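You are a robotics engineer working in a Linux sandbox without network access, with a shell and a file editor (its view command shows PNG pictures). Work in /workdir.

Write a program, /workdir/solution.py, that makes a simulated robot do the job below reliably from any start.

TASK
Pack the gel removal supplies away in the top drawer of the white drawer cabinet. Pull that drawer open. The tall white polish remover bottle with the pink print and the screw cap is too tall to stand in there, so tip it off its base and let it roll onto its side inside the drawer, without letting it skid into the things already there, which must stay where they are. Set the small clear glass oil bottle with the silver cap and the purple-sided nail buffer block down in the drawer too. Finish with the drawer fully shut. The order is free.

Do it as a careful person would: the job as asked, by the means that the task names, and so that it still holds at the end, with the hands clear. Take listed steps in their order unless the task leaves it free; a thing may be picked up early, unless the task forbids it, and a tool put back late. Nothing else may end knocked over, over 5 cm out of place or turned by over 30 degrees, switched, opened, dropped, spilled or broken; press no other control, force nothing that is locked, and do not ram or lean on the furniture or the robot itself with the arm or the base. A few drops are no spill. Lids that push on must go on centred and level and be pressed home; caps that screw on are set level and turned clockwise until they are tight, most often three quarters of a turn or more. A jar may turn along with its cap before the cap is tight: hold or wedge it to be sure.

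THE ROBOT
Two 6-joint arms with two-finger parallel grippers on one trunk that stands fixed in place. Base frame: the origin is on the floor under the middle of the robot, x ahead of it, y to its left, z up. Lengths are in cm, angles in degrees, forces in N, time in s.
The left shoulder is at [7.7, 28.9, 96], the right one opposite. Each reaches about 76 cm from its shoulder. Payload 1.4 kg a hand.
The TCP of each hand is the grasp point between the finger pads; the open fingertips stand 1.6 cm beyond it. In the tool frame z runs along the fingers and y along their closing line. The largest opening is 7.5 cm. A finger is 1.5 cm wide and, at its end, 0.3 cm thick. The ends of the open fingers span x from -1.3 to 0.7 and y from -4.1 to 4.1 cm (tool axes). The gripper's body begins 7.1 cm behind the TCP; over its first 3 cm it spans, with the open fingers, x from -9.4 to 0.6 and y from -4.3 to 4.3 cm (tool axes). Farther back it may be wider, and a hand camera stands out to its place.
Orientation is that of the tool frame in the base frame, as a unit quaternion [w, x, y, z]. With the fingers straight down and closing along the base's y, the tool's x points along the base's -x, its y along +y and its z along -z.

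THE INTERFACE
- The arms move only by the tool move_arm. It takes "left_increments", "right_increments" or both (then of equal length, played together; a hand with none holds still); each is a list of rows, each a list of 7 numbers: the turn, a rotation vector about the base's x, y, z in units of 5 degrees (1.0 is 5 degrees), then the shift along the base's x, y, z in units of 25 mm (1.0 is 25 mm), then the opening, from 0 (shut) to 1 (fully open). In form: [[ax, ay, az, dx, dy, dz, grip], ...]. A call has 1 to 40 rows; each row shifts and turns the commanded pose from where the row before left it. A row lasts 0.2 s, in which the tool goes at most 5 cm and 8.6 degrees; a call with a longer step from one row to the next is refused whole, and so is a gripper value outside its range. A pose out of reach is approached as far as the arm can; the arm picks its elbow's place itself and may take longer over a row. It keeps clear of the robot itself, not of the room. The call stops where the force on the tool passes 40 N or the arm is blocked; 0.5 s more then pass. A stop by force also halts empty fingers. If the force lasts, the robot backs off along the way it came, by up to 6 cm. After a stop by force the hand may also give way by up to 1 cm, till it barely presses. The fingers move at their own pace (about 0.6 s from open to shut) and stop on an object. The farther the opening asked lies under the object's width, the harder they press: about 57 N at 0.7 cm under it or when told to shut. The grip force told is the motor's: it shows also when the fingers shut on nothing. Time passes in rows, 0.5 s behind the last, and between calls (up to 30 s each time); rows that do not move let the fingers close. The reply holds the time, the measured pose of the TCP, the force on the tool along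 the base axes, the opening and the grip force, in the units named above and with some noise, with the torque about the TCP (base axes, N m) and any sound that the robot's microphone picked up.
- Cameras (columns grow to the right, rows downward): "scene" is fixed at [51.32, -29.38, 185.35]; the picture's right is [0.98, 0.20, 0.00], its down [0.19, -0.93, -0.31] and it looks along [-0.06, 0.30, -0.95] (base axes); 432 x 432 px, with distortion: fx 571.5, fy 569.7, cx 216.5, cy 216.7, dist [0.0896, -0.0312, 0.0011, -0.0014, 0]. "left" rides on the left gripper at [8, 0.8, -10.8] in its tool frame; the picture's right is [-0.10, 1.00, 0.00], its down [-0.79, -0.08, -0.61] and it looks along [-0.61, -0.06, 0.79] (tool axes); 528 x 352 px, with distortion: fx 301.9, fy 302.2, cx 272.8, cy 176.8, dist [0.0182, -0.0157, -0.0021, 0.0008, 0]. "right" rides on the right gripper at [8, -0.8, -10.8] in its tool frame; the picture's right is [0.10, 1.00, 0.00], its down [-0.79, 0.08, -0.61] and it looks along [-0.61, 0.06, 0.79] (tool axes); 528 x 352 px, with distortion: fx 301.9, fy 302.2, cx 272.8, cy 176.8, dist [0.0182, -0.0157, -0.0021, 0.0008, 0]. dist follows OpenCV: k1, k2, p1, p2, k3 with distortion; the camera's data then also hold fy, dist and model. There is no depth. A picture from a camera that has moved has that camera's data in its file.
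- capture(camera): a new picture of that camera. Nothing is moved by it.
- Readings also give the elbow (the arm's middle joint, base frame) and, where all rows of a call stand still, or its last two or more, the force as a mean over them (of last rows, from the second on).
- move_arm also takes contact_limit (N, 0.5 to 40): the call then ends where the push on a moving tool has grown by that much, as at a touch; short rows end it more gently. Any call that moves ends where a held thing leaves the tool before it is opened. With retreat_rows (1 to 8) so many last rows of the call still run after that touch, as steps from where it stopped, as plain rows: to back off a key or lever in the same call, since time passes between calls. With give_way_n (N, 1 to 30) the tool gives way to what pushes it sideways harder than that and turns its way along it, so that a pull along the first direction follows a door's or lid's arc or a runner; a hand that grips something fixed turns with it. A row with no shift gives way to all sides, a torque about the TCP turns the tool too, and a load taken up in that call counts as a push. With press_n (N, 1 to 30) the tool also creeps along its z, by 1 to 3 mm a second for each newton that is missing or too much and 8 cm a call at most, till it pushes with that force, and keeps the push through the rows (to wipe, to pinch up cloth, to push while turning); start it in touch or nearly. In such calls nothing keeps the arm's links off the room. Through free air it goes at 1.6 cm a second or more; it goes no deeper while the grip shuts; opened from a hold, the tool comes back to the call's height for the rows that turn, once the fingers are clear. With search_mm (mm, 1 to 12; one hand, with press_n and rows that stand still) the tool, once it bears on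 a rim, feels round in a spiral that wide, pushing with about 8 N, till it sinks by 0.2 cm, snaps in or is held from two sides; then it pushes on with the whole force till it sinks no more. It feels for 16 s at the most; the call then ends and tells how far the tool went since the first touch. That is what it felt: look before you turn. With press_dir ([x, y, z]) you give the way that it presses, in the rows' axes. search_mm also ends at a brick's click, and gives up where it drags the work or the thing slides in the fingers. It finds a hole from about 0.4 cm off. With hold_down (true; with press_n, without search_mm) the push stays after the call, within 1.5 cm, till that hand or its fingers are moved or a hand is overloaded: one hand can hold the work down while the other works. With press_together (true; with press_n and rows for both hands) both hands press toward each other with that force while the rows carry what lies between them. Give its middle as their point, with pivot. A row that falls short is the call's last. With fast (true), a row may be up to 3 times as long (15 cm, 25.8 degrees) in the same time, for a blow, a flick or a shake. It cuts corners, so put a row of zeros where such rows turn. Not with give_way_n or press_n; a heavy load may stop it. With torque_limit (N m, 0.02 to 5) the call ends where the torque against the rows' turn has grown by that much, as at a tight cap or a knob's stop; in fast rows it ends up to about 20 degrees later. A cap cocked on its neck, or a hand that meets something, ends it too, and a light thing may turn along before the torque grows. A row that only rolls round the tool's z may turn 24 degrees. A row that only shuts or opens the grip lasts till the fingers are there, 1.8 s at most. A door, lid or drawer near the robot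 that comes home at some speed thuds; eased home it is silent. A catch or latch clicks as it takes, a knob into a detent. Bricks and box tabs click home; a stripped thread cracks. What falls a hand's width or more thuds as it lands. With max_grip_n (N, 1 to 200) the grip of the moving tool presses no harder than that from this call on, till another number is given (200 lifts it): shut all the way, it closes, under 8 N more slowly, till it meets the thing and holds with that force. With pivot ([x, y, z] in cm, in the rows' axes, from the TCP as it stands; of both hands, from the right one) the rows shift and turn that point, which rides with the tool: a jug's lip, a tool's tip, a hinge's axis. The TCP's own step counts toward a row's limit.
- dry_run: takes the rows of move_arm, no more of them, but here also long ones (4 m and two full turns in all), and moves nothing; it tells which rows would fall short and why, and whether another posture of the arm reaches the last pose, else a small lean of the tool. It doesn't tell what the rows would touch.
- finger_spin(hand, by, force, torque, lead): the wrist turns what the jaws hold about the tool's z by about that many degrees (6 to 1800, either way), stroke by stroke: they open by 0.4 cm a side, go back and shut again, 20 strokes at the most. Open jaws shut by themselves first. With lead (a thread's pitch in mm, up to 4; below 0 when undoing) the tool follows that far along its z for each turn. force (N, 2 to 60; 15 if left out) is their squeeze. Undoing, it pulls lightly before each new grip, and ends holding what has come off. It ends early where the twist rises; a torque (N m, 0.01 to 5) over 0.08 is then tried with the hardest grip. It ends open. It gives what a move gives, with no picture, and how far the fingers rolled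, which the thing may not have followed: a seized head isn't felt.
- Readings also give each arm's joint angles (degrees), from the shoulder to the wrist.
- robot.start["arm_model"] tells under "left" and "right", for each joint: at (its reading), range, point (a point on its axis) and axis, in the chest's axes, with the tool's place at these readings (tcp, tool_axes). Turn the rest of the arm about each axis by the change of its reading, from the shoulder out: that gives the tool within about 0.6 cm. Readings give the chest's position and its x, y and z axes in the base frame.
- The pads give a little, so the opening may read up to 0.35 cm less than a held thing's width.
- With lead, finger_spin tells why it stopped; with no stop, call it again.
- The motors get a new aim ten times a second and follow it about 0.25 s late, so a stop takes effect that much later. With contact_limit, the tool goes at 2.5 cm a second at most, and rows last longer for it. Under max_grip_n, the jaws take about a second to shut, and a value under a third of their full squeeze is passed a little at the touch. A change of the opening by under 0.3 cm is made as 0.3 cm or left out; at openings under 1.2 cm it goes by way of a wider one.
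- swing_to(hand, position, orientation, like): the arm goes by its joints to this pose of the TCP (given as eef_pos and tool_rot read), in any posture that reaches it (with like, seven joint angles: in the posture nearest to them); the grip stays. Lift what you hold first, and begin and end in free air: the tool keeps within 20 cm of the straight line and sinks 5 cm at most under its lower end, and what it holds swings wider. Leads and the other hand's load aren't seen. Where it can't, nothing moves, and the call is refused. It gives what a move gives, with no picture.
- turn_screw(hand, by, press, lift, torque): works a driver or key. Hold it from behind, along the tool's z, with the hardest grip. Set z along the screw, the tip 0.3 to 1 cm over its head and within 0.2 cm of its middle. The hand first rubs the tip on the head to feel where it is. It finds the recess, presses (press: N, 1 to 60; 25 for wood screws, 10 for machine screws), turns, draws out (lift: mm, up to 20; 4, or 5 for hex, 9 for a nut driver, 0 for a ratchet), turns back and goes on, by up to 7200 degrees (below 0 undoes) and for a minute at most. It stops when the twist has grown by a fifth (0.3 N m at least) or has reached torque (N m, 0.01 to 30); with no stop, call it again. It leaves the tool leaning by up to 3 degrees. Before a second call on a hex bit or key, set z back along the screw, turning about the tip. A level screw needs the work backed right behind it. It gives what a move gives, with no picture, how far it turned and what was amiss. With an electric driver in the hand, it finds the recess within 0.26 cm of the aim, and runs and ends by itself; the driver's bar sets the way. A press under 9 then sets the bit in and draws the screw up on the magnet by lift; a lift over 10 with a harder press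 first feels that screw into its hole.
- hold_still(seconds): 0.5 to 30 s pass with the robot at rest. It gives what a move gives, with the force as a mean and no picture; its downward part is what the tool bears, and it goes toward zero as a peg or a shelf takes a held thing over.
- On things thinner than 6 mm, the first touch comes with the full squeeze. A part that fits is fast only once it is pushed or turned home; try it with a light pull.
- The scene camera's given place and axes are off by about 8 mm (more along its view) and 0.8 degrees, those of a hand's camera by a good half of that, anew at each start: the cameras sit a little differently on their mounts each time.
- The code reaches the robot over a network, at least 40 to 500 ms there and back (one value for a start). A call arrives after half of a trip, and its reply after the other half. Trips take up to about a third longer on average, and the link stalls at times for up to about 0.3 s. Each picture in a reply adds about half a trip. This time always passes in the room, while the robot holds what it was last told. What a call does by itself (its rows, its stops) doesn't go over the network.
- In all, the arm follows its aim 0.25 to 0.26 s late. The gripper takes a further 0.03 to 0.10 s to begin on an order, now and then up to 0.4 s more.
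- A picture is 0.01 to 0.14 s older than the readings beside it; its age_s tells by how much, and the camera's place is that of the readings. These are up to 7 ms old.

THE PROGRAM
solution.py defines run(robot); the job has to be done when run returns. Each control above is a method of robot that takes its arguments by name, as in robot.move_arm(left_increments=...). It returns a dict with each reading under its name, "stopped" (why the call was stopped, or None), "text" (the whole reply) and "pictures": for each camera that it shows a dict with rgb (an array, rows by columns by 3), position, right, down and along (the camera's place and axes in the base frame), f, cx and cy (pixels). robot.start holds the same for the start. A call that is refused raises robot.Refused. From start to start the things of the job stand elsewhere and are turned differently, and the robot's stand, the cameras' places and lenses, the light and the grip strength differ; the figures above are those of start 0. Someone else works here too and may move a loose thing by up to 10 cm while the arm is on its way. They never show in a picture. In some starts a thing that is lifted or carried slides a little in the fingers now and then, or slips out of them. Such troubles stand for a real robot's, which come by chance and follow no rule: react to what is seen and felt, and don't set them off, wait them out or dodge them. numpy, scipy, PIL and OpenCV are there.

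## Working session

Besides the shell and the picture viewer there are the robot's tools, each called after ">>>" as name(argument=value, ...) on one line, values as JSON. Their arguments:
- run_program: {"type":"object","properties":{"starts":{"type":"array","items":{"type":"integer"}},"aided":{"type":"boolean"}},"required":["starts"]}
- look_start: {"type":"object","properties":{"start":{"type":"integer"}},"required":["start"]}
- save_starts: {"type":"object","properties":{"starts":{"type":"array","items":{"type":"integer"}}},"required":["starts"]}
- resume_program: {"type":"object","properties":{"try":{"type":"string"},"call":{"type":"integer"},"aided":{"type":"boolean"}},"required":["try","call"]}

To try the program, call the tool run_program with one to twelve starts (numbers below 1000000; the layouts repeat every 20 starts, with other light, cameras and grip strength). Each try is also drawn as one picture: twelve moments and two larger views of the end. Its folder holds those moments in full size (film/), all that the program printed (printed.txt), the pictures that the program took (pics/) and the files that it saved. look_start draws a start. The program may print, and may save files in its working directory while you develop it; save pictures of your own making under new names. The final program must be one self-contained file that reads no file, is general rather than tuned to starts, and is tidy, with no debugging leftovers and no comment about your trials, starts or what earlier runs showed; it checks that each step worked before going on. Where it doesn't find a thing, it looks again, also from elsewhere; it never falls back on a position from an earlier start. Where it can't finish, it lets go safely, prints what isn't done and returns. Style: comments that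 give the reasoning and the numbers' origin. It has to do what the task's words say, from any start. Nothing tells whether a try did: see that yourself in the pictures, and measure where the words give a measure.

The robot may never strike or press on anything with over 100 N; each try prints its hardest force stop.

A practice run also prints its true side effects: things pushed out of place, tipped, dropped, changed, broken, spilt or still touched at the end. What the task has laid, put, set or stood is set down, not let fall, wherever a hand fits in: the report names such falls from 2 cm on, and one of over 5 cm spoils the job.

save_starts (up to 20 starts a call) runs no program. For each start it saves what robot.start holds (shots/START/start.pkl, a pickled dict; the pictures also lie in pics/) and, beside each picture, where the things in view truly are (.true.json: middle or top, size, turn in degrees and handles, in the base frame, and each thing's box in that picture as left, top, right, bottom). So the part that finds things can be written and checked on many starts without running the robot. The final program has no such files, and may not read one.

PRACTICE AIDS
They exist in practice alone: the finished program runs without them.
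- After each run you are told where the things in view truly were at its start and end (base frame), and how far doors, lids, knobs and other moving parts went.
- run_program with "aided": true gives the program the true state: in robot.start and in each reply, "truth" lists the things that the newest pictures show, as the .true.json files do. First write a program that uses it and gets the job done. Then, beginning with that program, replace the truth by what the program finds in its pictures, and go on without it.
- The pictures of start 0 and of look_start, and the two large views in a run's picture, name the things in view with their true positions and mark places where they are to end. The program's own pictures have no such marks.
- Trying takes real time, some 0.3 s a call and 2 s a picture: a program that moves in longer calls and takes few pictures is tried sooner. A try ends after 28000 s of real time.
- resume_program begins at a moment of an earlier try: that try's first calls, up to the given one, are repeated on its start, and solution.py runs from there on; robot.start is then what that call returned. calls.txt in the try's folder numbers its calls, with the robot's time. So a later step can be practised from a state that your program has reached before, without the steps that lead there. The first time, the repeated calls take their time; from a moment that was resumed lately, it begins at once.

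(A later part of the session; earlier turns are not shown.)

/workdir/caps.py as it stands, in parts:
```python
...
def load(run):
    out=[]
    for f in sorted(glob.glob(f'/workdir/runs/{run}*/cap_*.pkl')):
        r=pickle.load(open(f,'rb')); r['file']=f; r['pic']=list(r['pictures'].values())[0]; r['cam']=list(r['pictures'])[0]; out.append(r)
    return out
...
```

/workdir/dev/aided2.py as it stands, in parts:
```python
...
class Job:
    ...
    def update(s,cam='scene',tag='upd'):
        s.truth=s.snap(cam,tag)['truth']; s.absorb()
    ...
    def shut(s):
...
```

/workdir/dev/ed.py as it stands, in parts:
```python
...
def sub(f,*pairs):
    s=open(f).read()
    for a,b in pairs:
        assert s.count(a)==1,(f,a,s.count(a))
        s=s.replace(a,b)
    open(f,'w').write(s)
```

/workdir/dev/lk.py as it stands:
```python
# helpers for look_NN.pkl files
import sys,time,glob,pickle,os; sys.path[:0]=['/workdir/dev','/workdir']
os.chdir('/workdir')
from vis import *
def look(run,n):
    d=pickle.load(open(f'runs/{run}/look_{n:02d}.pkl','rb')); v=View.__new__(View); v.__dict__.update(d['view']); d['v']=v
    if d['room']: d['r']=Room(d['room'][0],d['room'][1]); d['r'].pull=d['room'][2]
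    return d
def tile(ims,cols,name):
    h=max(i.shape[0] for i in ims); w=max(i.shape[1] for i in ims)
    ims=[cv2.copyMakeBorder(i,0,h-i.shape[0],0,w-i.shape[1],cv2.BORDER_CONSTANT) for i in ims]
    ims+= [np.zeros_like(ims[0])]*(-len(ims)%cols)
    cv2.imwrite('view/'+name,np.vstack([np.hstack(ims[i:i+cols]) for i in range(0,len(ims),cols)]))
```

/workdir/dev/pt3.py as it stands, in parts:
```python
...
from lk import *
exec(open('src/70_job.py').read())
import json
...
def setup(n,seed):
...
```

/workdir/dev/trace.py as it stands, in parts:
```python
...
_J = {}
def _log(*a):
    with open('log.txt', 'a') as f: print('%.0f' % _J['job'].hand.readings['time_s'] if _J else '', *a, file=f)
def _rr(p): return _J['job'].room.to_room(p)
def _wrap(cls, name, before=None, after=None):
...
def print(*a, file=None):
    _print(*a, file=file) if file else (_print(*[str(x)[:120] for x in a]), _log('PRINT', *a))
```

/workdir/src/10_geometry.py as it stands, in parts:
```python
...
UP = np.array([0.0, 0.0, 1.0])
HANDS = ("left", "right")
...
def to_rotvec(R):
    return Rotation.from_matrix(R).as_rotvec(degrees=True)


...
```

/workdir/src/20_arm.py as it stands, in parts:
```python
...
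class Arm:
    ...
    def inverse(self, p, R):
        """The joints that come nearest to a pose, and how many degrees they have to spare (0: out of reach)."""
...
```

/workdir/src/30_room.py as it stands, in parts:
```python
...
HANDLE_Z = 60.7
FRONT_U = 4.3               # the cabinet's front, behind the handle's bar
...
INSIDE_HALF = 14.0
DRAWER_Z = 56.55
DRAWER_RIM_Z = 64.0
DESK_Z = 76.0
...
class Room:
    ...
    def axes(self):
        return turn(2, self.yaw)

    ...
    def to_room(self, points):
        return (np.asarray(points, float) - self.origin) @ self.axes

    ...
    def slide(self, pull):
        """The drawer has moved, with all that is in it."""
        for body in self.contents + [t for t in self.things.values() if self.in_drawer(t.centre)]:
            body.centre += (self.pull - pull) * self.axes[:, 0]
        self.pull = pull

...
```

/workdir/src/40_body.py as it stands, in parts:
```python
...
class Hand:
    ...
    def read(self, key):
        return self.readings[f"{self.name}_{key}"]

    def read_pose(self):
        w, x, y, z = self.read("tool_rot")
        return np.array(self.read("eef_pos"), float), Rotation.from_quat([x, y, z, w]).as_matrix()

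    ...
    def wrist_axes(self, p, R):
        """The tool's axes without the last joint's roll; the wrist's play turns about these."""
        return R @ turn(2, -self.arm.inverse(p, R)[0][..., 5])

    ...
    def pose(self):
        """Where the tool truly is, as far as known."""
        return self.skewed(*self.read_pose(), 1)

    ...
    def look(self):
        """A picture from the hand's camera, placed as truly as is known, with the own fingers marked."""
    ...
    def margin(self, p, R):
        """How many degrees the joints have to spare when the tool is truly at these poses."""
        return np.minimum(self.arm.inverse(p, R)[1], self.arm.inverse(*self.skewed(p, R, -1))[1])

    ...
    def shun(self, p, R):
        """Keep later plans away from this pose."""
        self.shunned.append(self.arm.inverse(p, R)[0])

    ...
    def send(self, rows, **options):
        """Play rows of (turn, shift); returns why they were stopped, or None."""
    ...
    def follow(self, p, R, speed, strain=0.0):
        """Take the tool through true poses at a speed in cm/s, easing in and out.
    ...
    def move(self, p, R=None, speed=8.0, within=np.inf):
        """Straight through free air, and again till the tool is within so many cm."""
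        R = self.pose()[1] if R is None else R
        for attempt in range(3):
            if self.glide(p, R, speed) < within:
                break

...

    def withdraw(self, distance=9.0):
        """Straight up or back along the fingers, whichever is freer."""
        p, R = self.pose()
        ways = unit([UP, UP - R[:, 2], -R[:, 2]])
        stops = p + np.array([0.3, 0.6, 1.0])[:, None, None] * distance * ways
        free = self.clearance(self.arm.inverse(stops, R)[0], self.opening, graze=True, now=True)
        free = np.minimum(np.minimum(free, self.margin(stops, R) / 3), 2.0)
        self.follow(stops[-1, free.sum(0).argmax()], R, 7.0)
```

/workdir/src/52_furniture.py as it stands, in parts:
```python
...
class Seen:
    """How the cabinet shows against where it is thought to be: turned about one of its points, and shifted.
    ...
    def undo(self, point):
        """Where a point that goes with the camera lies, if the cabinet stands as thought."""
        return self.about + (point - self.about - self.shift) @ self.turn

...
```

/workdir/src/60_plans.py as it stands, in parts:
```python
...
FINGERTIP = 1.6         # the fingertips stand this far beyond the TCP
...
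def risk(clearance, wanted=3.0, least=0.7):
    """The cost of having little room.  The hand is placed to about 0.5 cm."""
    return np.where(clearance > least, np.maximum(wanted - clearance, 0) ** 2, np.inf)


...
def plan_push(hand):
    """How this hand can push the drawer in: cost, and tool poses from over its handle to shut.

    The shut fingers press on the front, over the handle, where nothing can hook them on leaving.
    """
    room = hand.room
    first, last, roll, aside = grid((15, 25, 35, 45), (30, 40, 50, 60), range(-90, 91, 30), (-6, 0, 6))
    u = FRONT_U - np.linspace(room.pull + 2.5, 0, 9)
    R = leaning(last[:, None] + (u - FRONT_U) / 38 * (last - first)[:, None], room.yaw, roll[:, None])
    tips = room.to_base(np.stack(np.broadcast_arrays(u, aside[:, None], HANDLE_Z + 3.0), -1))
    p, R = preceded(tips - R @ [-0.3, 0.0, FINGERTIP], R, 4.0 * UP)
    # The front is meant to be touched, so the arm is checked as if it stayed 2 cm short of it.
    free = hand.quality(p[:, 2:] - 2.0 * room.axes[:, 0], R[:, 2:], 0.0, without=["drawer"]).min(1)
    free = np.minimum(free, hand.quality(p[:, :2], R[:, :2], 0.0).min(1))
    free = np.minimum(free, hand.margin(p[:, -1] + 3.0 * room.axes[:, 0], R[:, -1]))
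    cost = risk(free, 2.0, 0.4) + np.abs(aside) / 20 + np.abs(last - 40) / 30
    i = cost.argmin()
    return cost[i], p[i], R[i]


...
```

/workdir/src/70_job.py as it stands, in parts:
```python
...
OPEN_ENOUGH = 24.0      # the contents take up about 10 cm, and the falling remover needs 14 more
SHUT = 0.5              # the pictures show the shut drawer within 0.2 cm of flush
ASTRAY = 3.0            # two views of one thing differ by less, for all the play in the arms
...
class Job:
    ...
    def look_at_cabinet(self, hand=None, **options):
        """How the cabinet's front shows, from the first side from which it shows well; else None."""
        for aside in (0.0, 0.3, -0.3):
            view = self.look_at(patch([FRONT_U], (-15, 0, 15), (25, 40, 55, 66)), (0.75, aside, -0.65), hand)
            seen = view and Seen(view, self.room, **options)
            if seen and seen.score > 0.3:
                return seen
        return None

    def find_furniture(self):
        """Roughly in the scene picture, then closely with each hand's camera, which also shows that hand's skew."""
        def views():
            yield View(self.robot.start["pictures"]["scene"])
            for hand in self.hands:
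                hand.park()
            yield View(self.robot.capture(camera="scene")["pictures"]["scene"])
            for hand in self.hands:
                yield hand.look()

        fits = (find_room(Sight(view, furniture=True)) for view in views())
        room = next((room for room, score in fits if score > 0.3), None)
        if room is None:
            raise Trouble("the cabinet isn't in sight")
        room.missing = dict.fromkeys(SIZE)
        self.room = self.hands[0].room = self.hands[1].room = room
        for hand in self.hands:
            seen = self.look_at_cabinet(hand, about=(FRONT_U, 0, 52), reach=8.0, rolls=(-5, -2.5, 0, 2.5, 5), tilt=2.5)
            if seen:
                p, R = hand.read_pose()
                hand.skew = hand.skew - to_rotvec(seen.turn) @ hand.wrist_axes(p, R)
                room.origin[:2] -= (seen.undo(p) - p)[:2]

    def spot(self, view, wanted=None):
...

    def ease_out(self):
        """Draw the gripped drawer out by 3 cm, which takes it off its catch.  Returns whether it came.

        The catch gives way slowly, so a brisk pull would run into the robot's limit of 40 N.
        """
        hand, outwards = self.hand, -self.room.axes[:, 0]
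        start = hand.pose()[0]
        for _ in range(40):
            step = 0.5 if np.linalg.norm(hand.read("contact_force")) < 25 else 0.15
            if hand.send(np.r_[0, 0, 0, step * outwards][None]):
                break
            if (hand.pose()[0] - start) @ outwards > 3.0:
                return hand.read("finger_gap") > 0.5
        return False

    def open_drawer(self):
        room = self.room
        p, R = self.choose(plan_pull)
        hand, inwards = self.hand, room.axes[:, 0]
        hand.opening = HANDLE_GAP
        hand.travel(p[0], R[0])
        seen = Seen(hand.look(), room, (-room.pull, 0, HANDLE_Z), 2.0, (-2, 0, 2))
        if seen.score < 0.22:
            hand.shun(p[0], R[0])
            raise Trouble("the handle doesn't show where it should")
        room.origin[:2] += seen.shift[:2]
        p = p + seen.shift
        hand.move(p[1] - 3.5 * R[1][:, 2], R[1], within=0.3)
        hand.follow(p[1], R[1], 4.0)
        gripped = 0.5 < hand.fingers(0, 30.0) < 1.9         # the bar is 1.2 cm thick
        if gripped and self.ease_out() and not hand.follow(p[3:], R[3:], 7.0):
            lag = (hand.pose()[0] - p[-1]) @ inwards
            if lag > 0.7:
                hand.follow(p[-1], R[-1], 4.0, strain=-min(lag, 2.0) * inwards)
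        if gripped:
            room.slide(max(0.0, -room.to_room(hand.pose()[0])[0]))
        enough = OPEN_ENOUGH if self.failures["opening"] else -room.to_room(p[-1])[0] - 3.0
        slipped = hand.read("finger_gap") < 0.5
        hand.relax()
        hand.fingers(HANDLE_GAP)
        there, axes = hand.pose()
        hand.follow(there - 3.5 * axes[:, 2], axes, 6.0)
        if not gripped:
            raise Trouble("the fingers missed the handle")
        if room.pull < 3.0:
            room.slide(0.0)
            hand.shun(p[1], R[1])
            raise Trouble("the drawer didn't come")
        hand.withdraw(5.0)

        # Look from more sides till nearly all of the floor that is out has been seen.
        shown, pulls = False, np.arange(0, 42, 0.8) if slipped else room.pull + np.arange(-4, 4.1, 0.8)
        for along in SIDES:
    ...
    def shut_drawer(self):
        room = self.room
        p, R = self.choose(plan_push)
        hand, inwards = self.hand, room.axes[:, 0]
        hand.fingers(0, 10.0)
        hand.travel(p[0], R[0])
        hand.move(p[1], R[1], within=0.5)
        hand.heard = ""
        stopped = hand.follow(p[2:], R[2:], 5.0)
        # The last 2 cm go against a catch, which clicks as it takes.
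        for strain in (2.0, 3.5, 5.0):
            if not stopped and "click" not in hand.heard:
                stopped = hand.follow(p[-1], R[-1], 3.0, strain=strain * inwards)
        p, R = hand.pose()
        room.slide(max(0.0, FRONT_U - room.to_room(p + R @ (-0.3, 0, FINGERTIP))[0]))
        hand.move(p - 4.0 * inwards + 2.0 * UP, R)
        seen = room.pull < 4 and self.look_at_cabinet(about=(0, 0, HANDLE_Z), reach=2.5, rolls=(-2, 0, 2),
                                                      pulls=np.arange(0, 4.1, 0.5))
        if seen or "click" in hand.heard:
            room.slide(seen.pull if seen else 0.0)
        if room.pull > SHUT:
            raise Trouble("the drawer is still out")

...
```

```bash
cd /workdir && python - <<'EOF'
import sys; sys.path.insert(0,'dev')
from ed import sub
sub('src/40_body.py',
('''    def withdraw(self, distance=9.0):''','''    def creep(self, way, done):
        """Work against a catch in short steps till done() says so.  Returns whether it came to that.

        A catch gives way slowly, so the steps shrink to nothing short of the robot's limit of 40 N.
        """
        waits = 0
        for _ in range(60):
            step = np.interp(np.linalg.norm(self.read("contact_force")), (10, 18, 28, 34), (0.8, 0.5, 0.2, 0.0))
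            waits += step < 0.05
            if waits > 5 or self.send(np.r_[0, 0, 0, step * way][None]):
                break
            if done():
                return True
        return False

    def withdraw(self, distance=9.0):'''))
sub('src/70_job.py',
('''    def ease_out(self):
        """Draw the gripped drawer out by 3 cm, which takes it off its catch.  Returns whether it came.

        The catch gives way slowly, so a brisk pull would run into the robot's limit of 40 N.
        """
        hand, outwards = self.hand, -self.room.axes[:, 0]
        start = hand.pose()[0]
        for _ in range(40):
            step = 0.5 if np.linalg.norm(hand.read("contact_force")) < 25 else 0.15
            if hand.send(np.r_[0, 0, 0, step * outwards][None]):
                break
            if (hand.pose()[0] - start) @ outwards > 3.0:
                return hand.read("finger_gap") > 0.5
        return False

''',''),
('''        if gripped and self.ease_out() and not hand.follow(p[3:], R[3:], 7.0):
''','''        freed = gripped and hand.creep(-inwards, lambda: (p[1] - hand.pose()[0]) @ inwards > CATCH + 1.0)
        if freed and not hand.follow(p[3:], R[3:], 7.0):
'''),
('''        if room.pull < 3.0:''','''        if room.pull < CATCH:'''),
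('''SHUT = 0.5 ''','''CATCH = 2.0             # the drawer's catch holds over this much of its way
SHUT = 0.5 '''),
('''        seen = Seen(hand.look(), room, (-room.pull, 0, HANDLE_Z), 2.0, (-2, 0, 2))
        if seen.score < 0.22:
            hand.shun(p[0], R[0])
''','''        seen = Seen(hand.look(), room, (-room.pull, 0, HANDLE_Z), 3.0, (-2, 0, 2))
        if seen.score < 0.22 or np.linalg.norm(seen.shift) > ASTRAY:
            hand.shun(p[0], R[0])
            if not room.pull:
                self.calibrate(hand)
'''),
('''        for aside in (0.0, 0.3, -0.3):
            view''','''        for aside in np.roll((0.0, 0.3, -0.3), self.failures["opening"] + self.failures["shutting"]):
            view'''),
('''            if seen and seen.score > 0.3:
                return seen
        return None
''','''            if seen and seen.score > 0.4:       # true fits score 0.45 or more
                return seen
        return None

    def calibrate(self, hand):
        """The cabinet's front shows how a hand is skewed, and where the cabinet stands."""
        seen = self.look_at_cabinet(hand, about=(FRONT_U, 0, 52), reach=8.0, rolls=(-5, -2.5, 0, 2.5, 5), tilt=2.5)
        if seen:
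            p, R = hand.read_pose()
            hand.skew = hand.skew - to_rotvec(seen.turn) @ hand.wrist_axes(p, R)
            self.room.origin[:2] -= (seen.undo(p) - p)[:2]
'''),
('''        """Roughly in the scene picture, then closely with each hand's camera, which also shows that hand's skew."""''',
'''        """Roughly in the scene picture, then closely with each hand's camera."""'''),
('''            seen = self.look_at_cabinet(hand, about=(FRONT_U, 0, 52), reach=8.0, rolls=(-5, -2.5, 0, 2.5, 5), tilt=2.5)
            if seen:
                p, R = hand.read_pose()
                hand.skew = hand.skew - to_rotvec(seen.turn) @ hand.wrist_axes(p, R)
                room.origin[:2] -= (seen.undo(p) - p)[:2]
''','''            self.calibrate(hand)
'''),
('''        stopped = hand.follow(p[2:], R[2:], 5.0)
        # The last 2 cm go against a catch, which clicks as it takes.
        for strain in (2.0, 3.5, 5.0):
            if not stopped and "click" not in hand.heard:
                stopped = hand.follow(p[-1], R[-1], 3.0, strain=strain * inwards)
        p, R = hand.pose()
        room.slide(max(0.0, FRONT_U - room.to_room(p + R @ (-0.3, 0, FINGERTIP))[0]))
        hand.move(p - 4.0 * inwards + 2.0 * UP, R)
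        seen = room.pull < 4 and self.look_at_cabinet(about=(0, 0, HANDLE_Z), reach=2.5, rolls=(-2, 0, 2),
                                                      pulls=np.arange(0, 4.1, 0.5))
        if seen or "click" in hand.heard:
            room.slide(seen.pull if seen else 0.0)
        if room.pull > SHUT:
''','''        if not hand.follow(p[2:], R[2:], 5.0):
            hand.creep(inwards, lambda: "click" in hand.heard)
        p, R = hand.pose()
        clicked = "click" in hand.heard
        room.slide(0.0 if clicked else max(0.0, FRONT_U - room.to_room(p + R @ (-0.3, 0, FINGERTIP))[0]))
        hand.move(p - 4.0 * inwards + 2.0 * UP, R)
        seen = room.pull < 4 and self.look_at_cabinet(about=(0, 0, HANDLE_Z), reach=3.0, rolls=(-2, 0, 2),
                                                      pulls=np.arange(0, 4.1, 0.5))
        # The catch clicks as it takes; only a plain gap in the picture counts against that.
        if seen and (not clicked or seen.pull > CATCH):
            room.slide(seen.pull)
        if room.pull > SHUT:
'''))
sub('src/60_plans.py',
('''    """How this hand can push the drawer in: cost, and tool poses from over its handle to shut.
''','''    """How this hand can push the drawer in: cost, and tool poses from over its handle to its catch.
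'''),
('''(15, 25, 35, 45), (30, 40, 50, 60), range(-90, 91, 30), (-6, 0, 6))
    u = FRONT_U - np.linspace(room.pull + 2.5, 0, 9)
''','''(15, 25, 35, 45), range(30, 71, 10), range(-90, 91, 30), (-6, 0, 6))
    u = FRONT_U - np.linspace(room.pull + 2.5, CATCH, 9)
'''),
('''    free = np.minimum(free, hand.margin(p[:, -1] + 3.0 * room.axes[:, 0], R[:, -1]))
    cost = risk(free, 2.0, 0.4) + np.abs(aside) / 20 + np.abs(last - 40) / 30
''','''    # To press the drawer home, the soft arm has to aim up to 5 cm beyond it.
    beyond = p[:, -1, None] + (CATCH + np.arange(6.0))[:, None] * room.axes[:, 0]
    lacking = (hand.margin(beyond, R[:, -1, None]) <= 0).sum(1)
    cost = risk(free, 2.0, 0.4) + lacking ** 2 / 2 + np.abs(aside) / 20 + np.abs(last - 40) / 30
'''))
s=open('src/70_job.py').read()
l="CATCH = 2.0             # the drawer's catch holds over this much of its way\n"
open('src/70_job.py','w').write(s.replace(l,''))
sub('src/30_room.py',('DRAWER_Z = 56.55\n',"CATCH = 2.0                 # the drawer's catch holds over this much of its way\nDRAWER_Z = 56.55\n"))
EOF
cat >> dev/trace.py <<'EOF'
def _crept(r, dt, h, way, done): _log('crept', r, _J.pop('steps', None))
_wrap(Hand, 'creep', before=lambda *a: _J.update(steps=[]), after=_crept)
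def _step(r, dt, h, *a, **k):
    if 'steps' in _J: _J['steps'].append('%.1f/%.0f/%s%s' % (_rr(h.pose()[0])[0], np.linalg.norm(h.read('contact_force')), next((x['now'] for x in h.readings.get('truth') or [] if x['name'] == 'top drawer'), '?'), '!' * ('click' in h.readings['text'])))
_wrap(Hand, 'send', after=_step)
EOF
sh b.sh dev/trace.py; cat dev/pt3.py
```

```text
# offline: plan the whole job in every layout, with random skews
from lk import *
exec(open('src/70_job.py').read())
import json
from multiprocessing import Pool
def setup(n,seed):
    s=pickle.load(open(f'shots/{n}/start.pkl','rb')); rng=np.random.default_rng(seed*100+n)
    j=Job(type('R',(),{'start':s})())
    T=[]
    for f in glob.glob(f'shots/{n}/pics/*.true.json'):
        x=json.load(open(f)); T+=x if isinstance(x,list) else next(v for v in x.values() if isinstance(v,list))
    d=next(x for x in T if x['name']=='top drawer')
    room=Room(np.array(d['handles'][0][:2])+rng.normal(size=2)*.6*bool(seed),bearing(-np.array(d['axis'])))
    j.room=room
    for h in j.hands: h.room=room; h.skew=rng.normal(size=3)*2*bool(seed)
    for name in SIZE:
        t=true_thing(T,name)
        if t: room.note(t)
    return j,rng
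def one(a):
    n,seed=a; j,rng=setup(n,seed); room=j.room; out=[]
    def best(plan):
        P=[plan(h) for h in j.hands]; i=np.argmin([x[0] for x in P]); return P[i],HANDS[i][0]
    (c,p,R),h=best(plan_pull); room.slide(-room.to_room(p[-1])[0]-.5); out.append('pull %s %.1f c%.1f t%.0f'%(h,room.pull,c,np.degrees(np.arccos(-R[0,2,2]))))
    for u,v,a,b in (17.3,-6.3,4.4,3.4),(13.4,3.9,4.2,10.3),(12.3,-6.3,3.4,4.3):
        room.contents.append(Box(room.to_base([u-room.pull,v,DRAWER_Z+1.75]),(a,b,3.5),room.yaw))
    j.opened=True
    for _ in range(10):
        todo=[x for x in room.things if not j.packed(x)]
        if not todo: break
        if j.to_be_tipped(REMOVER):
            (c,p,R),h=best(plan_tip); out.append('tip %s c%.1f'%(h,c)); t=room.things[REMOVER]
            room.note(Thing(REMOVER,t.centre+8*room.axes[:,0]+rng.uniform(-3,3)*room.axes[:,1],room.axes@turn(1,90))); continue
        names=[x for x in todo if x==REMOVER] or todo
        P={x:j.plan_for(x) for x in names}; name=min(names,key=lambda x:P[x].cost+(x==OIL)); c=P[name]
        if not c.hand: out.append(name[:3]+' NONE'); break
        ce,ax=in_tool(room.things.pop(name),c.p,c.R); p,R,cost=put_poses(c.hand,c.places,ce,ax,c.width); t=c.places.thing(cost.argmin()); room.note(t)
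        if room.in_drawer(t.centre): j.set_down.add(name)
        out.append('%s %s%s c%.1f'%(name[:3],c.hand.name[0],'' if room.in_drawer(t.centre) else '>desk',c.cost)+(' lean%d'%c.places.lean if c.places.lean else ''))
    (c,p,R),h=best(plan_push); out.append('push %s c%.1f'%(h,c))
    return '%d/%d '%(n,seed)+' | '.join(out)
if __name__=='__main__':
    with Pool(2) as P:
        for r in P.imap(one,[(n,s) for n in eval(sys.argv[1]) for s in eval(sys.argv[2])]): print(r,flush=True)
```

```bash
cd /workdir && cat > dev/pt4.py <<'EOF'
from pt3 import *
for n in (11,9,15,0,3):
  for du in (-1.5,0,1.5,3):
    j,rng=setup(n,1); room=j.room; room.origin+=du*room.axes[:,0]
    o=[]
    for plan,pull in (plan_pull,0),(plan_push,35 if n!=3 else 31):
        room.pull=pull
        P=[plan(h) for h in j.hands]; i=np.argmin([x[0] for x in P]); c,p,R=P[i]
        k=1 if plan==plan_pull else -1
        o.append('%s c%.1f tilt %.0f elbow %.0f end %s'%(HANDS[i],c,np.degrees(np.arccos(-R[k,2,2])),j.hands[i].arm.inverse(p[k],R[k])[0][2],room.to_room(p[-1]).round()))
    print(n,du,*o,sep=' | ')
EOF
python dev/pt4.py
```

```text
11 | -1.5 | right c0.3 tilt 35 elbow 56 end [-37.   0.  61.] | right c0.7 tilt 58 elbow 75 end [ 1. -0. 65.]
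11 | 0 | right c0.2 tilt 35 elbow 44 end [-37.   0.  61.] | right c1.5 tilt 68 elbow 71 end [ 1. -0. 64.]
11 | 1.5 | right c0.3 tilt 40 elbow 41 end [-37.   0.  61.] | right c5.2 tilt 58 elbow 62 end [ 1. -0. 65.]
11 | 3 | right c0.8 tilt 50 elbow 44 end [-37.   0.  61.] | right c9.0 tilt 68 elbow 56 end [ 1. -0. 64.]
9 | -1.5 | right c1.1 tilt 40 elbow 42 end [-37.   0.  61.] | right c0.8 tilt 58 elbow 77 end [ 1.  0. 64.]
9 | 0 | right c1.1 tilt 45 elbow 38 end [-37.   0.  61.] | right c1.1 tilt 58 elbow 79 end [ 1. -6. 64.]
9 | 1.5 | right c1.8 tilt 55 elbow 37 end [-37.   0.  61.] | right c1.4 tilt 68 elbow 76 end [ 1. -6. 64.]
9 | 3 | right c2.1 tilt 48 elbow 45 end [-37.   0.  61.] | right c3.0 tilt 59 elbow 68 end [ 1. -6. 64.]
15 | -1.5 | left c0.0 tilt 35 elbow 75 end [-37.   0.  61.] | left c0.0 tilt 39 elbow 81 end [ 1.  0. 65.]
15 | 0 | left c0.0 tilt 35 elbow 73 end [-37.   0.  61.] | left c0.0 tilt 39 elbow 79 end [ 1.  0. 65.]
15 | 1.5 | left c0.0 tilt 35 elbow 70 end [-37.   0.  61.] | left c0.0 tilt 39 elbow 76 end [ 1.  0. 65.]
15 | 3 | left c0.0 tilt 35 elbow 66 end [-37.   0.  61.] | left c0.0 tilt 39 elbow 73 end [ 1.  0. 65.]
0 | -1.5 | right c0.9 tilt 35 elbow 69 end [-36.   0.  61.] | right c0.3 tilt 48 elbow 82 end [ 1. -0. 65.]
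0 | 0 | right c0.5 tilt 35 elbow 62 end [-37.   0.  61.] | right c0.3 tilt 39 elbow 79 end [ 1. -6. 65.]
0 | 1.5 | right c0.5 tilt 35 elbow 54 end [-37.   0.  61.] | right c0.4 tilt 48 elbow 79 end [ 1.  0. 65.]
0 | 3 | right c0.3 tilt 35 elbow 45 end [-37.   0.  61.] | right c0.7 tilt 58 elbow 78 end [ 1.  0. 65.]
3 | -1.5 | right c2.3 tilt 35 elbow 65 end [-32.   0.  61.] | right c0.3 tilt 39 elbow 83 end [ 1. -6. 65.]
3 | 0 | right c1.9 tilt 35 elbow 58 end [-33.   0.  61.] | right c0.6 tilt 39 elbow 76 end [ 1.  0. 65.]
3 | 1.5 | right c1.3 tilt 35 elbow 51 end [-35.   0.  61.] | right c0.4 tilt 39 elbow 78 end [ 1. -6. 65.]
3 | 3 | right c1.1 tilt 40 elbow 49 end [-36.   0.  61.] | right c0.7 tilt 49 elbow 82 end [ 1. -6. 65.]
```

>>> run_program(starts=[40,46,58,51,29], aided=true)

```text
start 40: the program ran to its end; ended at 319 s after 117 calls; force stops 0; side effects: none; picture: runs/033_start40/film.png
truly, at the start (base frame, cm): top drawer middle [83.5, -18.0, 58.9], slid to 0.0 (shut 0.0, open 41.5); polish remover bottle middle [56.3, 26.4, 82.6], turned 173.0 degrees; cuticle oil bottle middle [48.0, 26.7, 78.6], turned -90.0 degrees; nail buffer middle [43.4, 18.3, 76.6], turned -159.0 degrees; oil brush cap middle [48.0, 26.7, 80.2], turned -90.0 degrees; lid middle [56.3, 26.4, 88.7], turned 173.0 degrees; lint-free wipe middle [66.9, 26.1, 76.1], its own corners [[64.2, 29.9, 76.1], [63.6, 23.9, 76.2], [69.5, 22.4, 76.1], [70.1, 28.4, 76.2]], 100% lying open; desk towel middle [69.9, 14.1, 76.3], its own corners [[64.6, 19.6, 76.1], [64.4, 19.1, 76.3], [64.6, 19.0, 76.5], [65.0, 19.4, 76.6]], 28% lying open
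truly, at the end (base frame, cm): top drawer middle [83.5, -18.0, 58.9], slid to 0.0 (shut 0.0, open 41.5); cuticle oil bottle middle [88.4, -17.1, 59.1], turned 76.0 degrees; lint-free wipe middle [68.5, 34.8, 76.1], its own corners [[64.7, 37.4, 76.1], [66.2, 31.5, 76.1], [72.2, 32.1, 76.1], [70.8, 38.0, 76.1]], 100% lying open; lint-free wipe middle [66.9, 26.1, 76.1], its own corners [[64.2, 29.9, 76.1], [63.6, 23.9, 76.2], [69.5, 22.4, 76.1], [70.1, 28.4, 76.2]], 100% lying open; swatch stick middle [70.5, 50.3, 76.5], turned 86.0 degrees
truly, parts that move: top drawer slides from 0 (shut) to 415 (open) mm: 0 at the start, 0 to 362.4 on the way, 0 at the end; second drawer slides from 0 (shut) to 415 (open) mm: 0 at the start, 0 to 0 on the way, 0 at the end; third drawer slides from 0 (shut) to 415 (open) mm: 0 at the start, 0 to 0 on the way, 0 at the end; sanding bit turns from 0 (shut) to 360 (open) degrees: 0 at the start, 0 to 0 on the way, 0 at the end; fourth drawer slides from 0 (shut) to 415 (open) mm: 0 at the start, 0 to 0 on the way, 0 at the end; speed dial turns from 0 (shut) to 270 (open) degrees: 0 at the start, 0 to 0 on the way, 0 at the end
All three things are in the drawer, and it is shut.

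start 46: the program ran to its end; ended at 335 s after 118 calls; force stops 0; side effects: none; picture: runs/033_start46/film.png
truly, at the start (base frame, cm): top drawer middle [83.5, -13.0, 58.9], slid to 0.0 (shut 0.0, open 41.5); polish remover bottle middle [56.2, 15.3, 82.6], turned -146.0 degrees; cuticle oil bottle middle [48.0, 24.3, 78.6], turned -90.0 degrees; nail buffer middle [46.6, 18.9, 76.6], turned -95.0 degrees; oil brush cap middle [48.0, 24.3, 80.2], turned -90.0 degrees; lid middle [56.2, 15.3, 88.7], turned -146.0 degrees
truly, at the end (base frame, cm): top drawer middle [83.5, -13.0, 58.9], slid to 0.0 (shut 0.0, open 41.5); polish remover bottle middle [93.2, -6.6, 58.9], turned -89.0 degrees; cuticle oil bottle middle [90.1, -16.9, 59.1], turned 30.0 degrees; lint-free wipe middle [68.5, 39.8, 76.1], its own corners [[64.7, 42.4, 76.1], [66.2, 36.5, 76.1], [72.2, 37.1, 76.1], [70.8, 43.0, 76.1]], 100% lying open; lint-free wipe middle [66.9, 31.1, 76.1], its own corners [[64.3, 34.9, 76.1], [63.6, 28.9, 76.2], [69.5, 27.4, 76.1], [70.1, 33.4, 76.2]], 100% lying open
truly, parts that move: top drawer slides from 0 (shut) to 415 (open) mm: 0 at the start, 0 to 365 on the way, 0 at the end; second drawer slides from 0 (shut) to 415 (open) mm: 0 at the start, 0 to 0 on the way, 0 at the end; third drawer slides from 0 (shut) to 415 (open) mm: 0 at the start, 0 to 0 on the way, 0 at the end; fourth drawer slides from 0 (shut) to 415 (open) mm: 0 at the start, 0 to 0 on the way, 0 at the end; sanding bit turns from 0 (shut) to 360 (open) degrees: 0 at the start, 0 to 0 on the way, 0 at the end
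All three things are in the drawer, and it is shut.

start 58: the program ran to its end; ended at 370 s after 139 calls; force stops 0; side effects: none; picture: runs/033_start58/film.png
truly, at the start (base frame, cm): top drawer middle [83.5, -18.0, 58.9], slid to 0.0 (shut 0.0, open 41.5); polish remover bottle middle [59.5, 38.7, 82.6], turned 180.0 degrees; cuticle oil bottle middle [48.0, 41.3, 78.6], turned -90.0 degrees; nail buffer middle [50.7, 29.2, 76.6], turned 106.0 degrees; oil brush cap middle [48.0, 41.3, 80.2], turned -90.0 degrees; lid middle [59.5, 38.7, 88.7], turned 180.0 degrees; lint-free wipe middle [66.9, 26.1, 76.1], its own corners [[64.2, 29.9, 76.1], [63.6, 23.9, 76.2], [69.5, 22.4, 76.1], [70.1, 28.4, 76.2]], 100% lying open; desk towel middle [69.9, 14.1, 76.3], its own corners [[64.6, 19.6, 76.1], [64.4, 19.1, 76.3], [64.6, 19.0, 76.5], [65.0, 19.5, 76.6]], 28% lying open
truly, at the end (base frame, cm): top drawer middle [83.5, -18.0, 58.9], slid to 0.0 (shut 0.0, open 41.5); cuticle oil bottle middle [93.1, -25.4, 59.1], turned -179.0 degrees; lint-free wipe middle [68.5, 34.8, 76.1], its own corners [[64.7, 37.4, 76.1], [66.1, 31.5, 76.1], [72.2, 32.2, 76.1], [70.8, 38.0, 76.1]], 100% lying open; lint-free wipe middle [66.9, 26.1, 76.1], its own corners [[64.2, 29.9, 76.1], [63.6, 23.9, 76.2], [69.5, 22.4, 76.1], [70.1, 28.4, 76.2]], 100% lying open; swatch stick middle [70.5, 50.3, 76.5], turned 86.0 degrees
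truly, parts that move: top drawer slides from 0 (shut) to 415 (open) mm: 0 at the start, 0 to 357.9 on the way, 0 at the end; second drawer slides from 0 (shut) to 415 (open) mm: 0 at the start, 0 to 0 on the way, 0 at the end; third drawer slides from 0 (shut) to 415 (open) mm: 0 at the start, 0 to 0 on the way, 0 at the end; sanding bit turns from 0 (shut) to 360 (open) degrees: 0 at the start, 0 to 0 on the way, 0 at the end; fourth drawer slides from 0 (shut) to 415 (open) mm: 0 at the start, 0 to 0 on the way, 0 at the end
All three things are in the drawer, and it is shut.

start 51: the program ran to its end; ended at 426 s after 153 calls; force stops 0; side effects: none; picture: runs/033_start51/film.png
truly, at the start (base frame, cm): top drawer middle [88.5, -28.0, 58.9], slid to 0.0 (shut 0.0, open 41.5); polish remover bottle middle [56.7, 19.3, 82.6], turned -99.0 degrees; cuticle oil bottle middle [53.0, 31.3, 78.6], turned -90.0 degrees; nail buffer middle [45.0, 17.7, 76.6], turned 174.0 degrees; lid middle [56.7, 19.3, 88.7], turned -99.0 degrees; oil brush cap middle [53.0, 31.3, 80.2], turned -90.0 degrees
truly, at the end (base frame, cm): top drawer middle [88.4, -28.0, 58.9], slid to 0.01 (shut 0.0, open 41.5); cuticle oil bottle middle [97.4, -33.4, 59.1], turned -178.0 degrees
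truly, parts that move: top drawer slides from 0 (shut) to 415 (open) mm: 0 at the start, 0 to 364.7 on the way, 0.1 at the end; second drawer slides from 0 (shut) to 415 (open) mm: 0 at the start, 0 to 0 on the way, 0 at the end; third drawer slides from 0 (shut) to 415 (open) mm: 0 at the start, 0 to 0 on the way, 0 at the end; fourth drawer slides from 0 (shut) to 415 (open) mm: 0 at the start, 0 to 0 on the way, 0 at the end; sanding bit turns from 0 (shut) to 360 (open) degrees: 0 at the start, 0 to 0 on the way, 0 at the end
All three things are in the drawer, and it is shut.

start 29: the program ran to its end; ended at 404 s after 139 calls; force stops 0; side effects: none; picture: runs/033_start29/film.png
truly, at the start (base frame, cm): top drawer middle [83.5, -8.0, 58.9], slid to 0.0 (shut 0.0, open 41.5); polish remover bottle middle [38.9, 45.2, 82.6], turned -96.0 degrees; cuticle oil bottle middle [48.0, 47.5, 78.6], turned -90.0 degrees; nail buffer middle [44.0, 29.0, 76.6], turned 145.0 degrees; lid middle [38.9, 45.2, 88.7], turned -96.0 degrees; oil brush cap middle [48.0, 47.5, 80.2], turned -90.0 degrees
truly, at the end (base frame, cm): top drawer middle [83.5, -8.0, 58.9], slid to 0.0 (shut 0.0, open 41.5); cuticle oil bottle middle [88.7, -7.6, 59.1], turned -119.0 degrees; nail buffer middle [94.0, -14.3, 57.2], turned -101.0 degrees; lint-free wipe middle [66.9, 36.1, 76.1], its own corners [[64.2, 39.9, 76.1], [63.6, 33.9, 76.2], [69.5, 32.4, 76.1], [70.1, 38.4, 76.2]], 100% lying open; lint-free wipe middle [68.5, 44.8, 76.1], its own corners [[64.7, 47.4, 76.1], [66.1, 41.5, 76.1], [72.2, 42.2, 76.1], [70.8, 48.0, 76.1]], 100% lying open
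truly, parts that move: top drawer slides from 0 (shut) to 415 (open) mm: 0 at the start, 0 to 348.4 on the way, 0 at the end; second drawer slides from 0 (shut) to 415 (open) mm: 0 at the start, 0 to 0 on the way, 0 at the end; sanding bit turns from 0 (shut) to 360 (open) degrees: 0 at the start, 0 to 0 on the way, 0 at the end; third drawer slides from 0 (shut) to 415 (open) mm: 0 at the start, 0 to 0 on the way, 0 at the end; fourth drawer slides from 0 (shut) to 415 (open) mm: 0 at the start, 0 to 0 on the way, 0 at the end
All three things are in the drawer, and it is shut.
```

```bash
cd /workdir; for d in runs/033_*; do echo "## $d"; grep -a "crept" $d/log.txt | tr -d "'," | cut -c1-300; sed -n '/== shutting/,$p' $d/log.txt | grep -a seen | cut -c1-140; done
```

```text
## runs/033_start29
88 crept True [0.0/10/0.05 -0.1/23/0.13 -0.2/21/0.18 -0.2/30/0.22 -0.2/26/0.23 -0.3/27/0.26 -0.5/28/0.49 -0.7/25/0.72 -1.2/18/1.21 -2.3/9/2.34 -3.4/12/3.44]
392 crept True [0.3/10/2.6 1.0/6/1.9 2.9/9/-0.0!]
398   seen 0.48 [-0.18 -0.28 -0.56] [-0.06 -0.28 -0.41] pull -0.1 true handle [-0.2   0.51 60.7 ] 0.0
## runs/033_start40
54 crept True [-0.0/8/0.01 -0.1/14/0.1 -0.3/19/0.17 -0.3/23/0.23 -0.6/21/0.48 -1.1/17/0.99 -2.4/7/2.31 -3.4/7/3.32]
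308 crept True [0.8/8/1.75 2.5/13/0.0!]
313   seen 0.48 [-0.06 -0.44  0.28] [0.25 0.23 0.86] pull 0.0 true handle [-0.09 -1.02 60.7 ] 0.0
## runs/033_start46
53 crept True [0.2/8/0.03 -0.0/14/0.15 -0.3/14/0.44 -0.9/14/1.06 -1.7/10/1.84 -2.6/7/2.74 -3.3/9/3.44]
324 crept True [0.6/11/2.3 1.4/8/1.39 2.8/10/-0.0!]
329   seen 0.49 [-0.01  0.48  0.13] [ 0.08 -0.11  0.24] pull -0.1 true handle [ 0.09 -0.12 60.7 ] 0.0
## runs/033_start51
64 crept True [0.2/12/0.02 0.1/17/0.11 -0.0/23/0.18 -0.1/26/0.22 -0.2/31/0.34 -0.4/25/0.48 -0.8/22/0.95 -1.7/12/1.8 -2.8/7/2.98 -3.7/10/3.79]
414 crept True [0.5/12/2.24 1.8/5/0.01!]
420   seen 0.51 [ 0.18 -1.41  0.19] [ 0.15 -0.61  0.26] pull -0.1 true handle [ 0.05 -0.74 60.7 ] 0.01
## runs/033_start58
57 crept True [0.1/6/0.01 -0.1/12/0.12 -0.2/19/0.28 -0.7/15/0.69 -1.5/11/1.54 -2.5/5/2.52 -3.4/7/3.4]
359 crept True [0.4/9/2.99 1.3/11/2.12 3.0/6/0.0!]
364   seen 0.49 [ 0.22 -0.04 -0.12] [0.02 0.12 0.28] pull -0.1 true handle [ 0.21 -0.1  60.7 ] 0.0
```

```bash
cd /workdir && cat > dev/chk.py <<'EOF'
# from the truth in the looks: how the old contents moved, and how the three things ended (before shutting)
import sys,glob,pickle,numpy as np
np.set_printoptions(precision=1,suppress=True)
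for run in sorted(sum([glob.glob(f'/workdir/runs/{a}_*') for a in sys.argv[1:]],[])):
    seen={}; names=set(); ours={}
    for f in sorted(glob.glob(run+'/look_*.pkl')):
        T=pickle.load(open(f,'rb'))['truth'] or []
        d=next((x for x in T if x['name']=='top drawer'),None)
        if not d: continue
        h=np.array(d['handles'][0]); a=-np.array(d['axis']); A=np.array([a,np.cross([0,0,1],a),[0,0,1]])
        for x in T:
            if 'centre' in x and 55<x['centre'][2]<64 and 'drawer' not in x['name']:
                p=A@(np.array(x['centre'])-h*[1,1,0])
                if abs(p[1])>15: continue
                k=(x['name'],tuple(x['size']))
                mine=x['name'] in('polish remover bottle','cuticle oil bottle','lid','oil brush cap') or abs(x['size'][1]-2.7)<.01 and x['name']=='nail buffer'
                if mine: ours[x['name']]=(p,x.get('tilt'),x)
                else: seen.setdefault(k,[]).append(p)
    mv=[max(np.linalg.norm(np.array(v)-v[0],axis=1)) for v in seen.values()]
    r=ours.get('polish remover bottle'); l=ours.get('lid')
    ang=np.degrees(np.arctan2(*(l[0]-r[0])[1::-1])) if r and l else np.nan
    print(run[-11:],'moved',np.round(mv,2),*['%s %s t%.0f'%(n[:3],ours[n][0][:2],ours[n][1]) for n in('polish remover bottle','cuticle oil bottle','nail buffer') if n in ours],'ang %.0f'%ang)
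EOF
python dev/chk.py 030 032 033
```

```text
030_start28 moved [0.  5.2] pol [29.7  4.1] t90 cut [26.1 -5.5] t0 nai [33.2 -6.9] t0 ang -25
030_start29 moved [0.1 5.1] pol [31.4  3.4] t90 cut [21.6  6.4] t0 nai [27.4 -6.7] t0 ang -8
030_start43 moved [0.2 5. ] pol [30.  10.4] t90 cut [23.2  2. ] t0 nai [26.  -6.1] t0 ang -8
030_start45 moved [0.3 5.5] pol [30.6  4.3] t90 cut [26.6 -3. ] t0 nai [19.7  9.4] t0 ang -13
030_start47 moved [0. 5.] pol [31.7  9.7] t90 cut [23.5  2.7] t0 nai [27.8 -5.5] t0 ang -3
030_start49 moved [0. 5.] pol [31.2  5.7] t90 cut [23.  -2.9] t0 nai [29.9 -6.2] t0 ang -2
030_start53 moved [5. 0.] pol [31.5  6.2] t90 cut [23.1  0.5] t0 nai [28.4 -6.9] t0 ang -3
030_start54 moved [0.2 5.3] pol [31.5 11.5] t90 cut [24.1  2.5] t0 nai [26. -6.] t0 ang 0
030_start55 moved [0.8 5. ] pol [31.6  8. ] t90 cut [32.1 -1.7] t0 nai [25.7 -6.4] t0 ang -7
030_start56 moved [5.5 0.3] pol [31.6  8.5] t90 cut [23.6  1.4] t0 nai [31.8 -6.7] t0 ang -14
032_start29 moved [0. 5.] pol [31.6  2.8] t90 cut [21.8  6.1] t0 nai [27.7 -6.9] t0 ang -9
032_start40 moved [0. 5.] pol [33.9  9.8] t90 cut [28.2 -4.5] t0 nai [34.4 -4. ] t0 ang 16
032_start41 moved [0. 5.] pol [29.9 10.6] t90 cut [32.  -4.5] t0 nai [23.9 -1.6] t0 ang 18
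032_start42 moved [0.1 5. ] pol [31.1 10.8] t90 cut [22.3  3.4] t0 nai [32.3 -5.3] t0 ang 15
032_start44 moved [0. 5.] pol [31.1  4.3] t90 cut [36.2 -5.3] t0 nai [27.2 -5.1] t0 ang -5
032_start46 moved [0.1 5. ] pol [32.3  8.5] t90 cut [33.7 -1.9] t0 nai [26.8 -7.2] t0 ang -5
032_start48 moved [0. 5.] pol [31.6  5. ] t90 cut [31.6 -5.2] t0 nai [25.1 -2.1] t0 ang -14
032_start50 moved [0. 5.] pol [30.7 10.4] t90 cut [25.8  0.4] t0 nai [31.5 -5.1] t0 ang 21
032_start51 moved [0. 5.] pol [31.2  2.1] t90 cut [20.4  6.6] t0 nai [24.7 -7.9] t0 ang -5
032_start52 moved [5.1 0. ] pol [30.4  6.4] t90 cut [34.3 -3. ] t0 nai [27.1 -5.7] t0 ang 1
032_start57 moved [0. 5.] pol [30.3 10.2] t90 cut [31.9 -5.7] t0 nai [24.2 -1.3] t0 ang 0
032_start58 moved [0. 5.] pol [34.4  9.1] t90 cut [30.1 -7. ] t0 nai [24.5  0. ] t0 ang -15
033_start29 moved [0.7 6.1] pol [31.7 10.8] t90 cut [24.7  0.4] t0 nai [30.  -6.3] t0 ang 1
033_start40 moved [0. 5.] pol [31.2 11.2] t90 cut [24.4  0.9] t0 nai [33.  -4.9] t0 ang 11
033_start46 moved [0. 5.] pol [29.2  6.4] t90 cut [26.1 -3.9] t0 nai [33.3 -7. ] t0 ang 1
033_start51 moved [5. 0.] pol [31.8  8.1] t90 cut [28.4 -5.4] t0 nai [23.1  0.7] t0 ang -13
033_start58 moved [0. 5.] pol [30.  10.6] t90 cut [29.1 -7.4] t0 nai [23.8 -1.6] t0 ang 19
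```

```bash
cd /workdir && cat > dev/chk.py <<'EOF'
# from the truth in the looks: how the old contents moved, and how the three things ended (before shutting)
import sys,glob,pickle,numpy as np
np.set_printoptions(precision=1,suppress=True)
for run in sorted(sum([glob.glob(f'/workdir/runs/{a}_*') for a in sys.argv[1:]],[])):
    seen=[]; ours={}; ev=[]
    for f in sorted(glob.glob(run+'/look_*.pkl')):
        D=pickle.load(open(f,'rb')); T=D['truth'] or []
        d=next((x for x in T if x['name']=='top drawer'),None)
        if not d: continue
        h=np.array(d['handles'][0]); a=-np.array(d['axis']); A=np.array([a,np.cross([0,0,1],a),[0,0,1]])
        for x in T:
            if 'centre' in x and 55<x['centre'][2]<64 and 'drawer' not in x['name']:
                p=A@(np.array(x['centre'])-h*[1,1,0])
                if abs(p[1])>15: continue
                mine=x['name'] in('polish remover bottle','cuticle oil bottle','lid','oil brush cap') or abs(x['size'][1]-2.7)<.01 and x['name']=='nail buffer'
                if mine: ours[x['name']]=(p,x.get('tilt'),x); continue
                e=next((e for e in seen if e[0]==x['name'] and np.linalg.norm(e[1][-1]-p)<2.4),None)
                if not e: seen.append([x['name'],[p]]); continue
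                if np.linalg.norm(e[1][-1]-p)>.25: ev.append('%s@%s(%s,%.0f)%s'%(x['name'][5:8],f[-6:-4],D['step'][:4],d['now'],(p-e[1][-1])[:2]))
                e[1].append(p)
    mv=[max(np.linalg.norm(np.array(v)-v[0],axis=1)) for n,v in seen]
    r=ours.get('polish remover bottle'); l=ours.get('lid')
    ang=np.degrees(np.arctan2(*(l[0]-r[0])[1::-1])) if r and l else np.nan
    print(run[-11:],'moved',np.round(mv,2),*['%s %s t%.0f'%(n[:3],ours[n][0][:2],ours[n][1]) for n in('polish remover bottle','cuticle oil bottle','nail buffer') if n in ours],'ang %.0f'%ang,*ev)
EOF
python dev/chk.py 024 025 030 032 033 | grep "@" | sed 's/pol \[.*ang//'
```

```text
024_start23 moved [0.3 0.4 0.4]  0 bru@18(shut,0)[0.3 0. ] buf@18(shut,0)[0.4 0. ] buf@18(shut,0)[0.4 0. ]
024_start25 moved [0.3 0.5 0.5]  0 bru@15(shut,0)[0.3 0. ] buf@15(shut,0)[0.5 0. ] buf@15(shut,0)[0.5 0. ]
025_start36 moved [1.1 0.8 1.1]  -9 buf@17(shut,0)[1.1 0. ] bru@17(shut,0)[0.8 0. ] buf@17(shut,0)[1.1 0. ]
030_start43 moved [0.2 0.4 0.1]  -8 buf@18(shut,-0)[0.4 0. ]
030_start45 moved [0.3 0.5 0.5]  -13 buf@15(shut,0)[0.5 0. ] bru@15(shut,0)[0.3 0. ] buf@15(shut,0)[0.5 0. ]
030_start54 moved [0.2 0.  0.3]  0 buf@20(shut,0)[0.3 0. ]
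030_start55 moved [0.8 1.4 0. ]  -7 bru@22(shut,0)[ 0.9 -0. ] buf@22(shut,0)[1.3 0.1]
030_start56 moved [0.5 0.3 0.5]  -14 buf@17(shut,0)[0.5 0. ] bru@17(shut,0)[0.3 0. ] buf@17(shut,0)[0.5 0. ]
032_start48 moved [0.  0.7 0. ]  -14 buf@19(shut,0)[0.7 0. ]
033_start29 moved [0.7 1.1 1.1]  1 bru@22(shut,0)[0.7 0. ] buf@22(shut,0)[1.1 0. ] buf@22(shut,0)[1.1 0. ]
```

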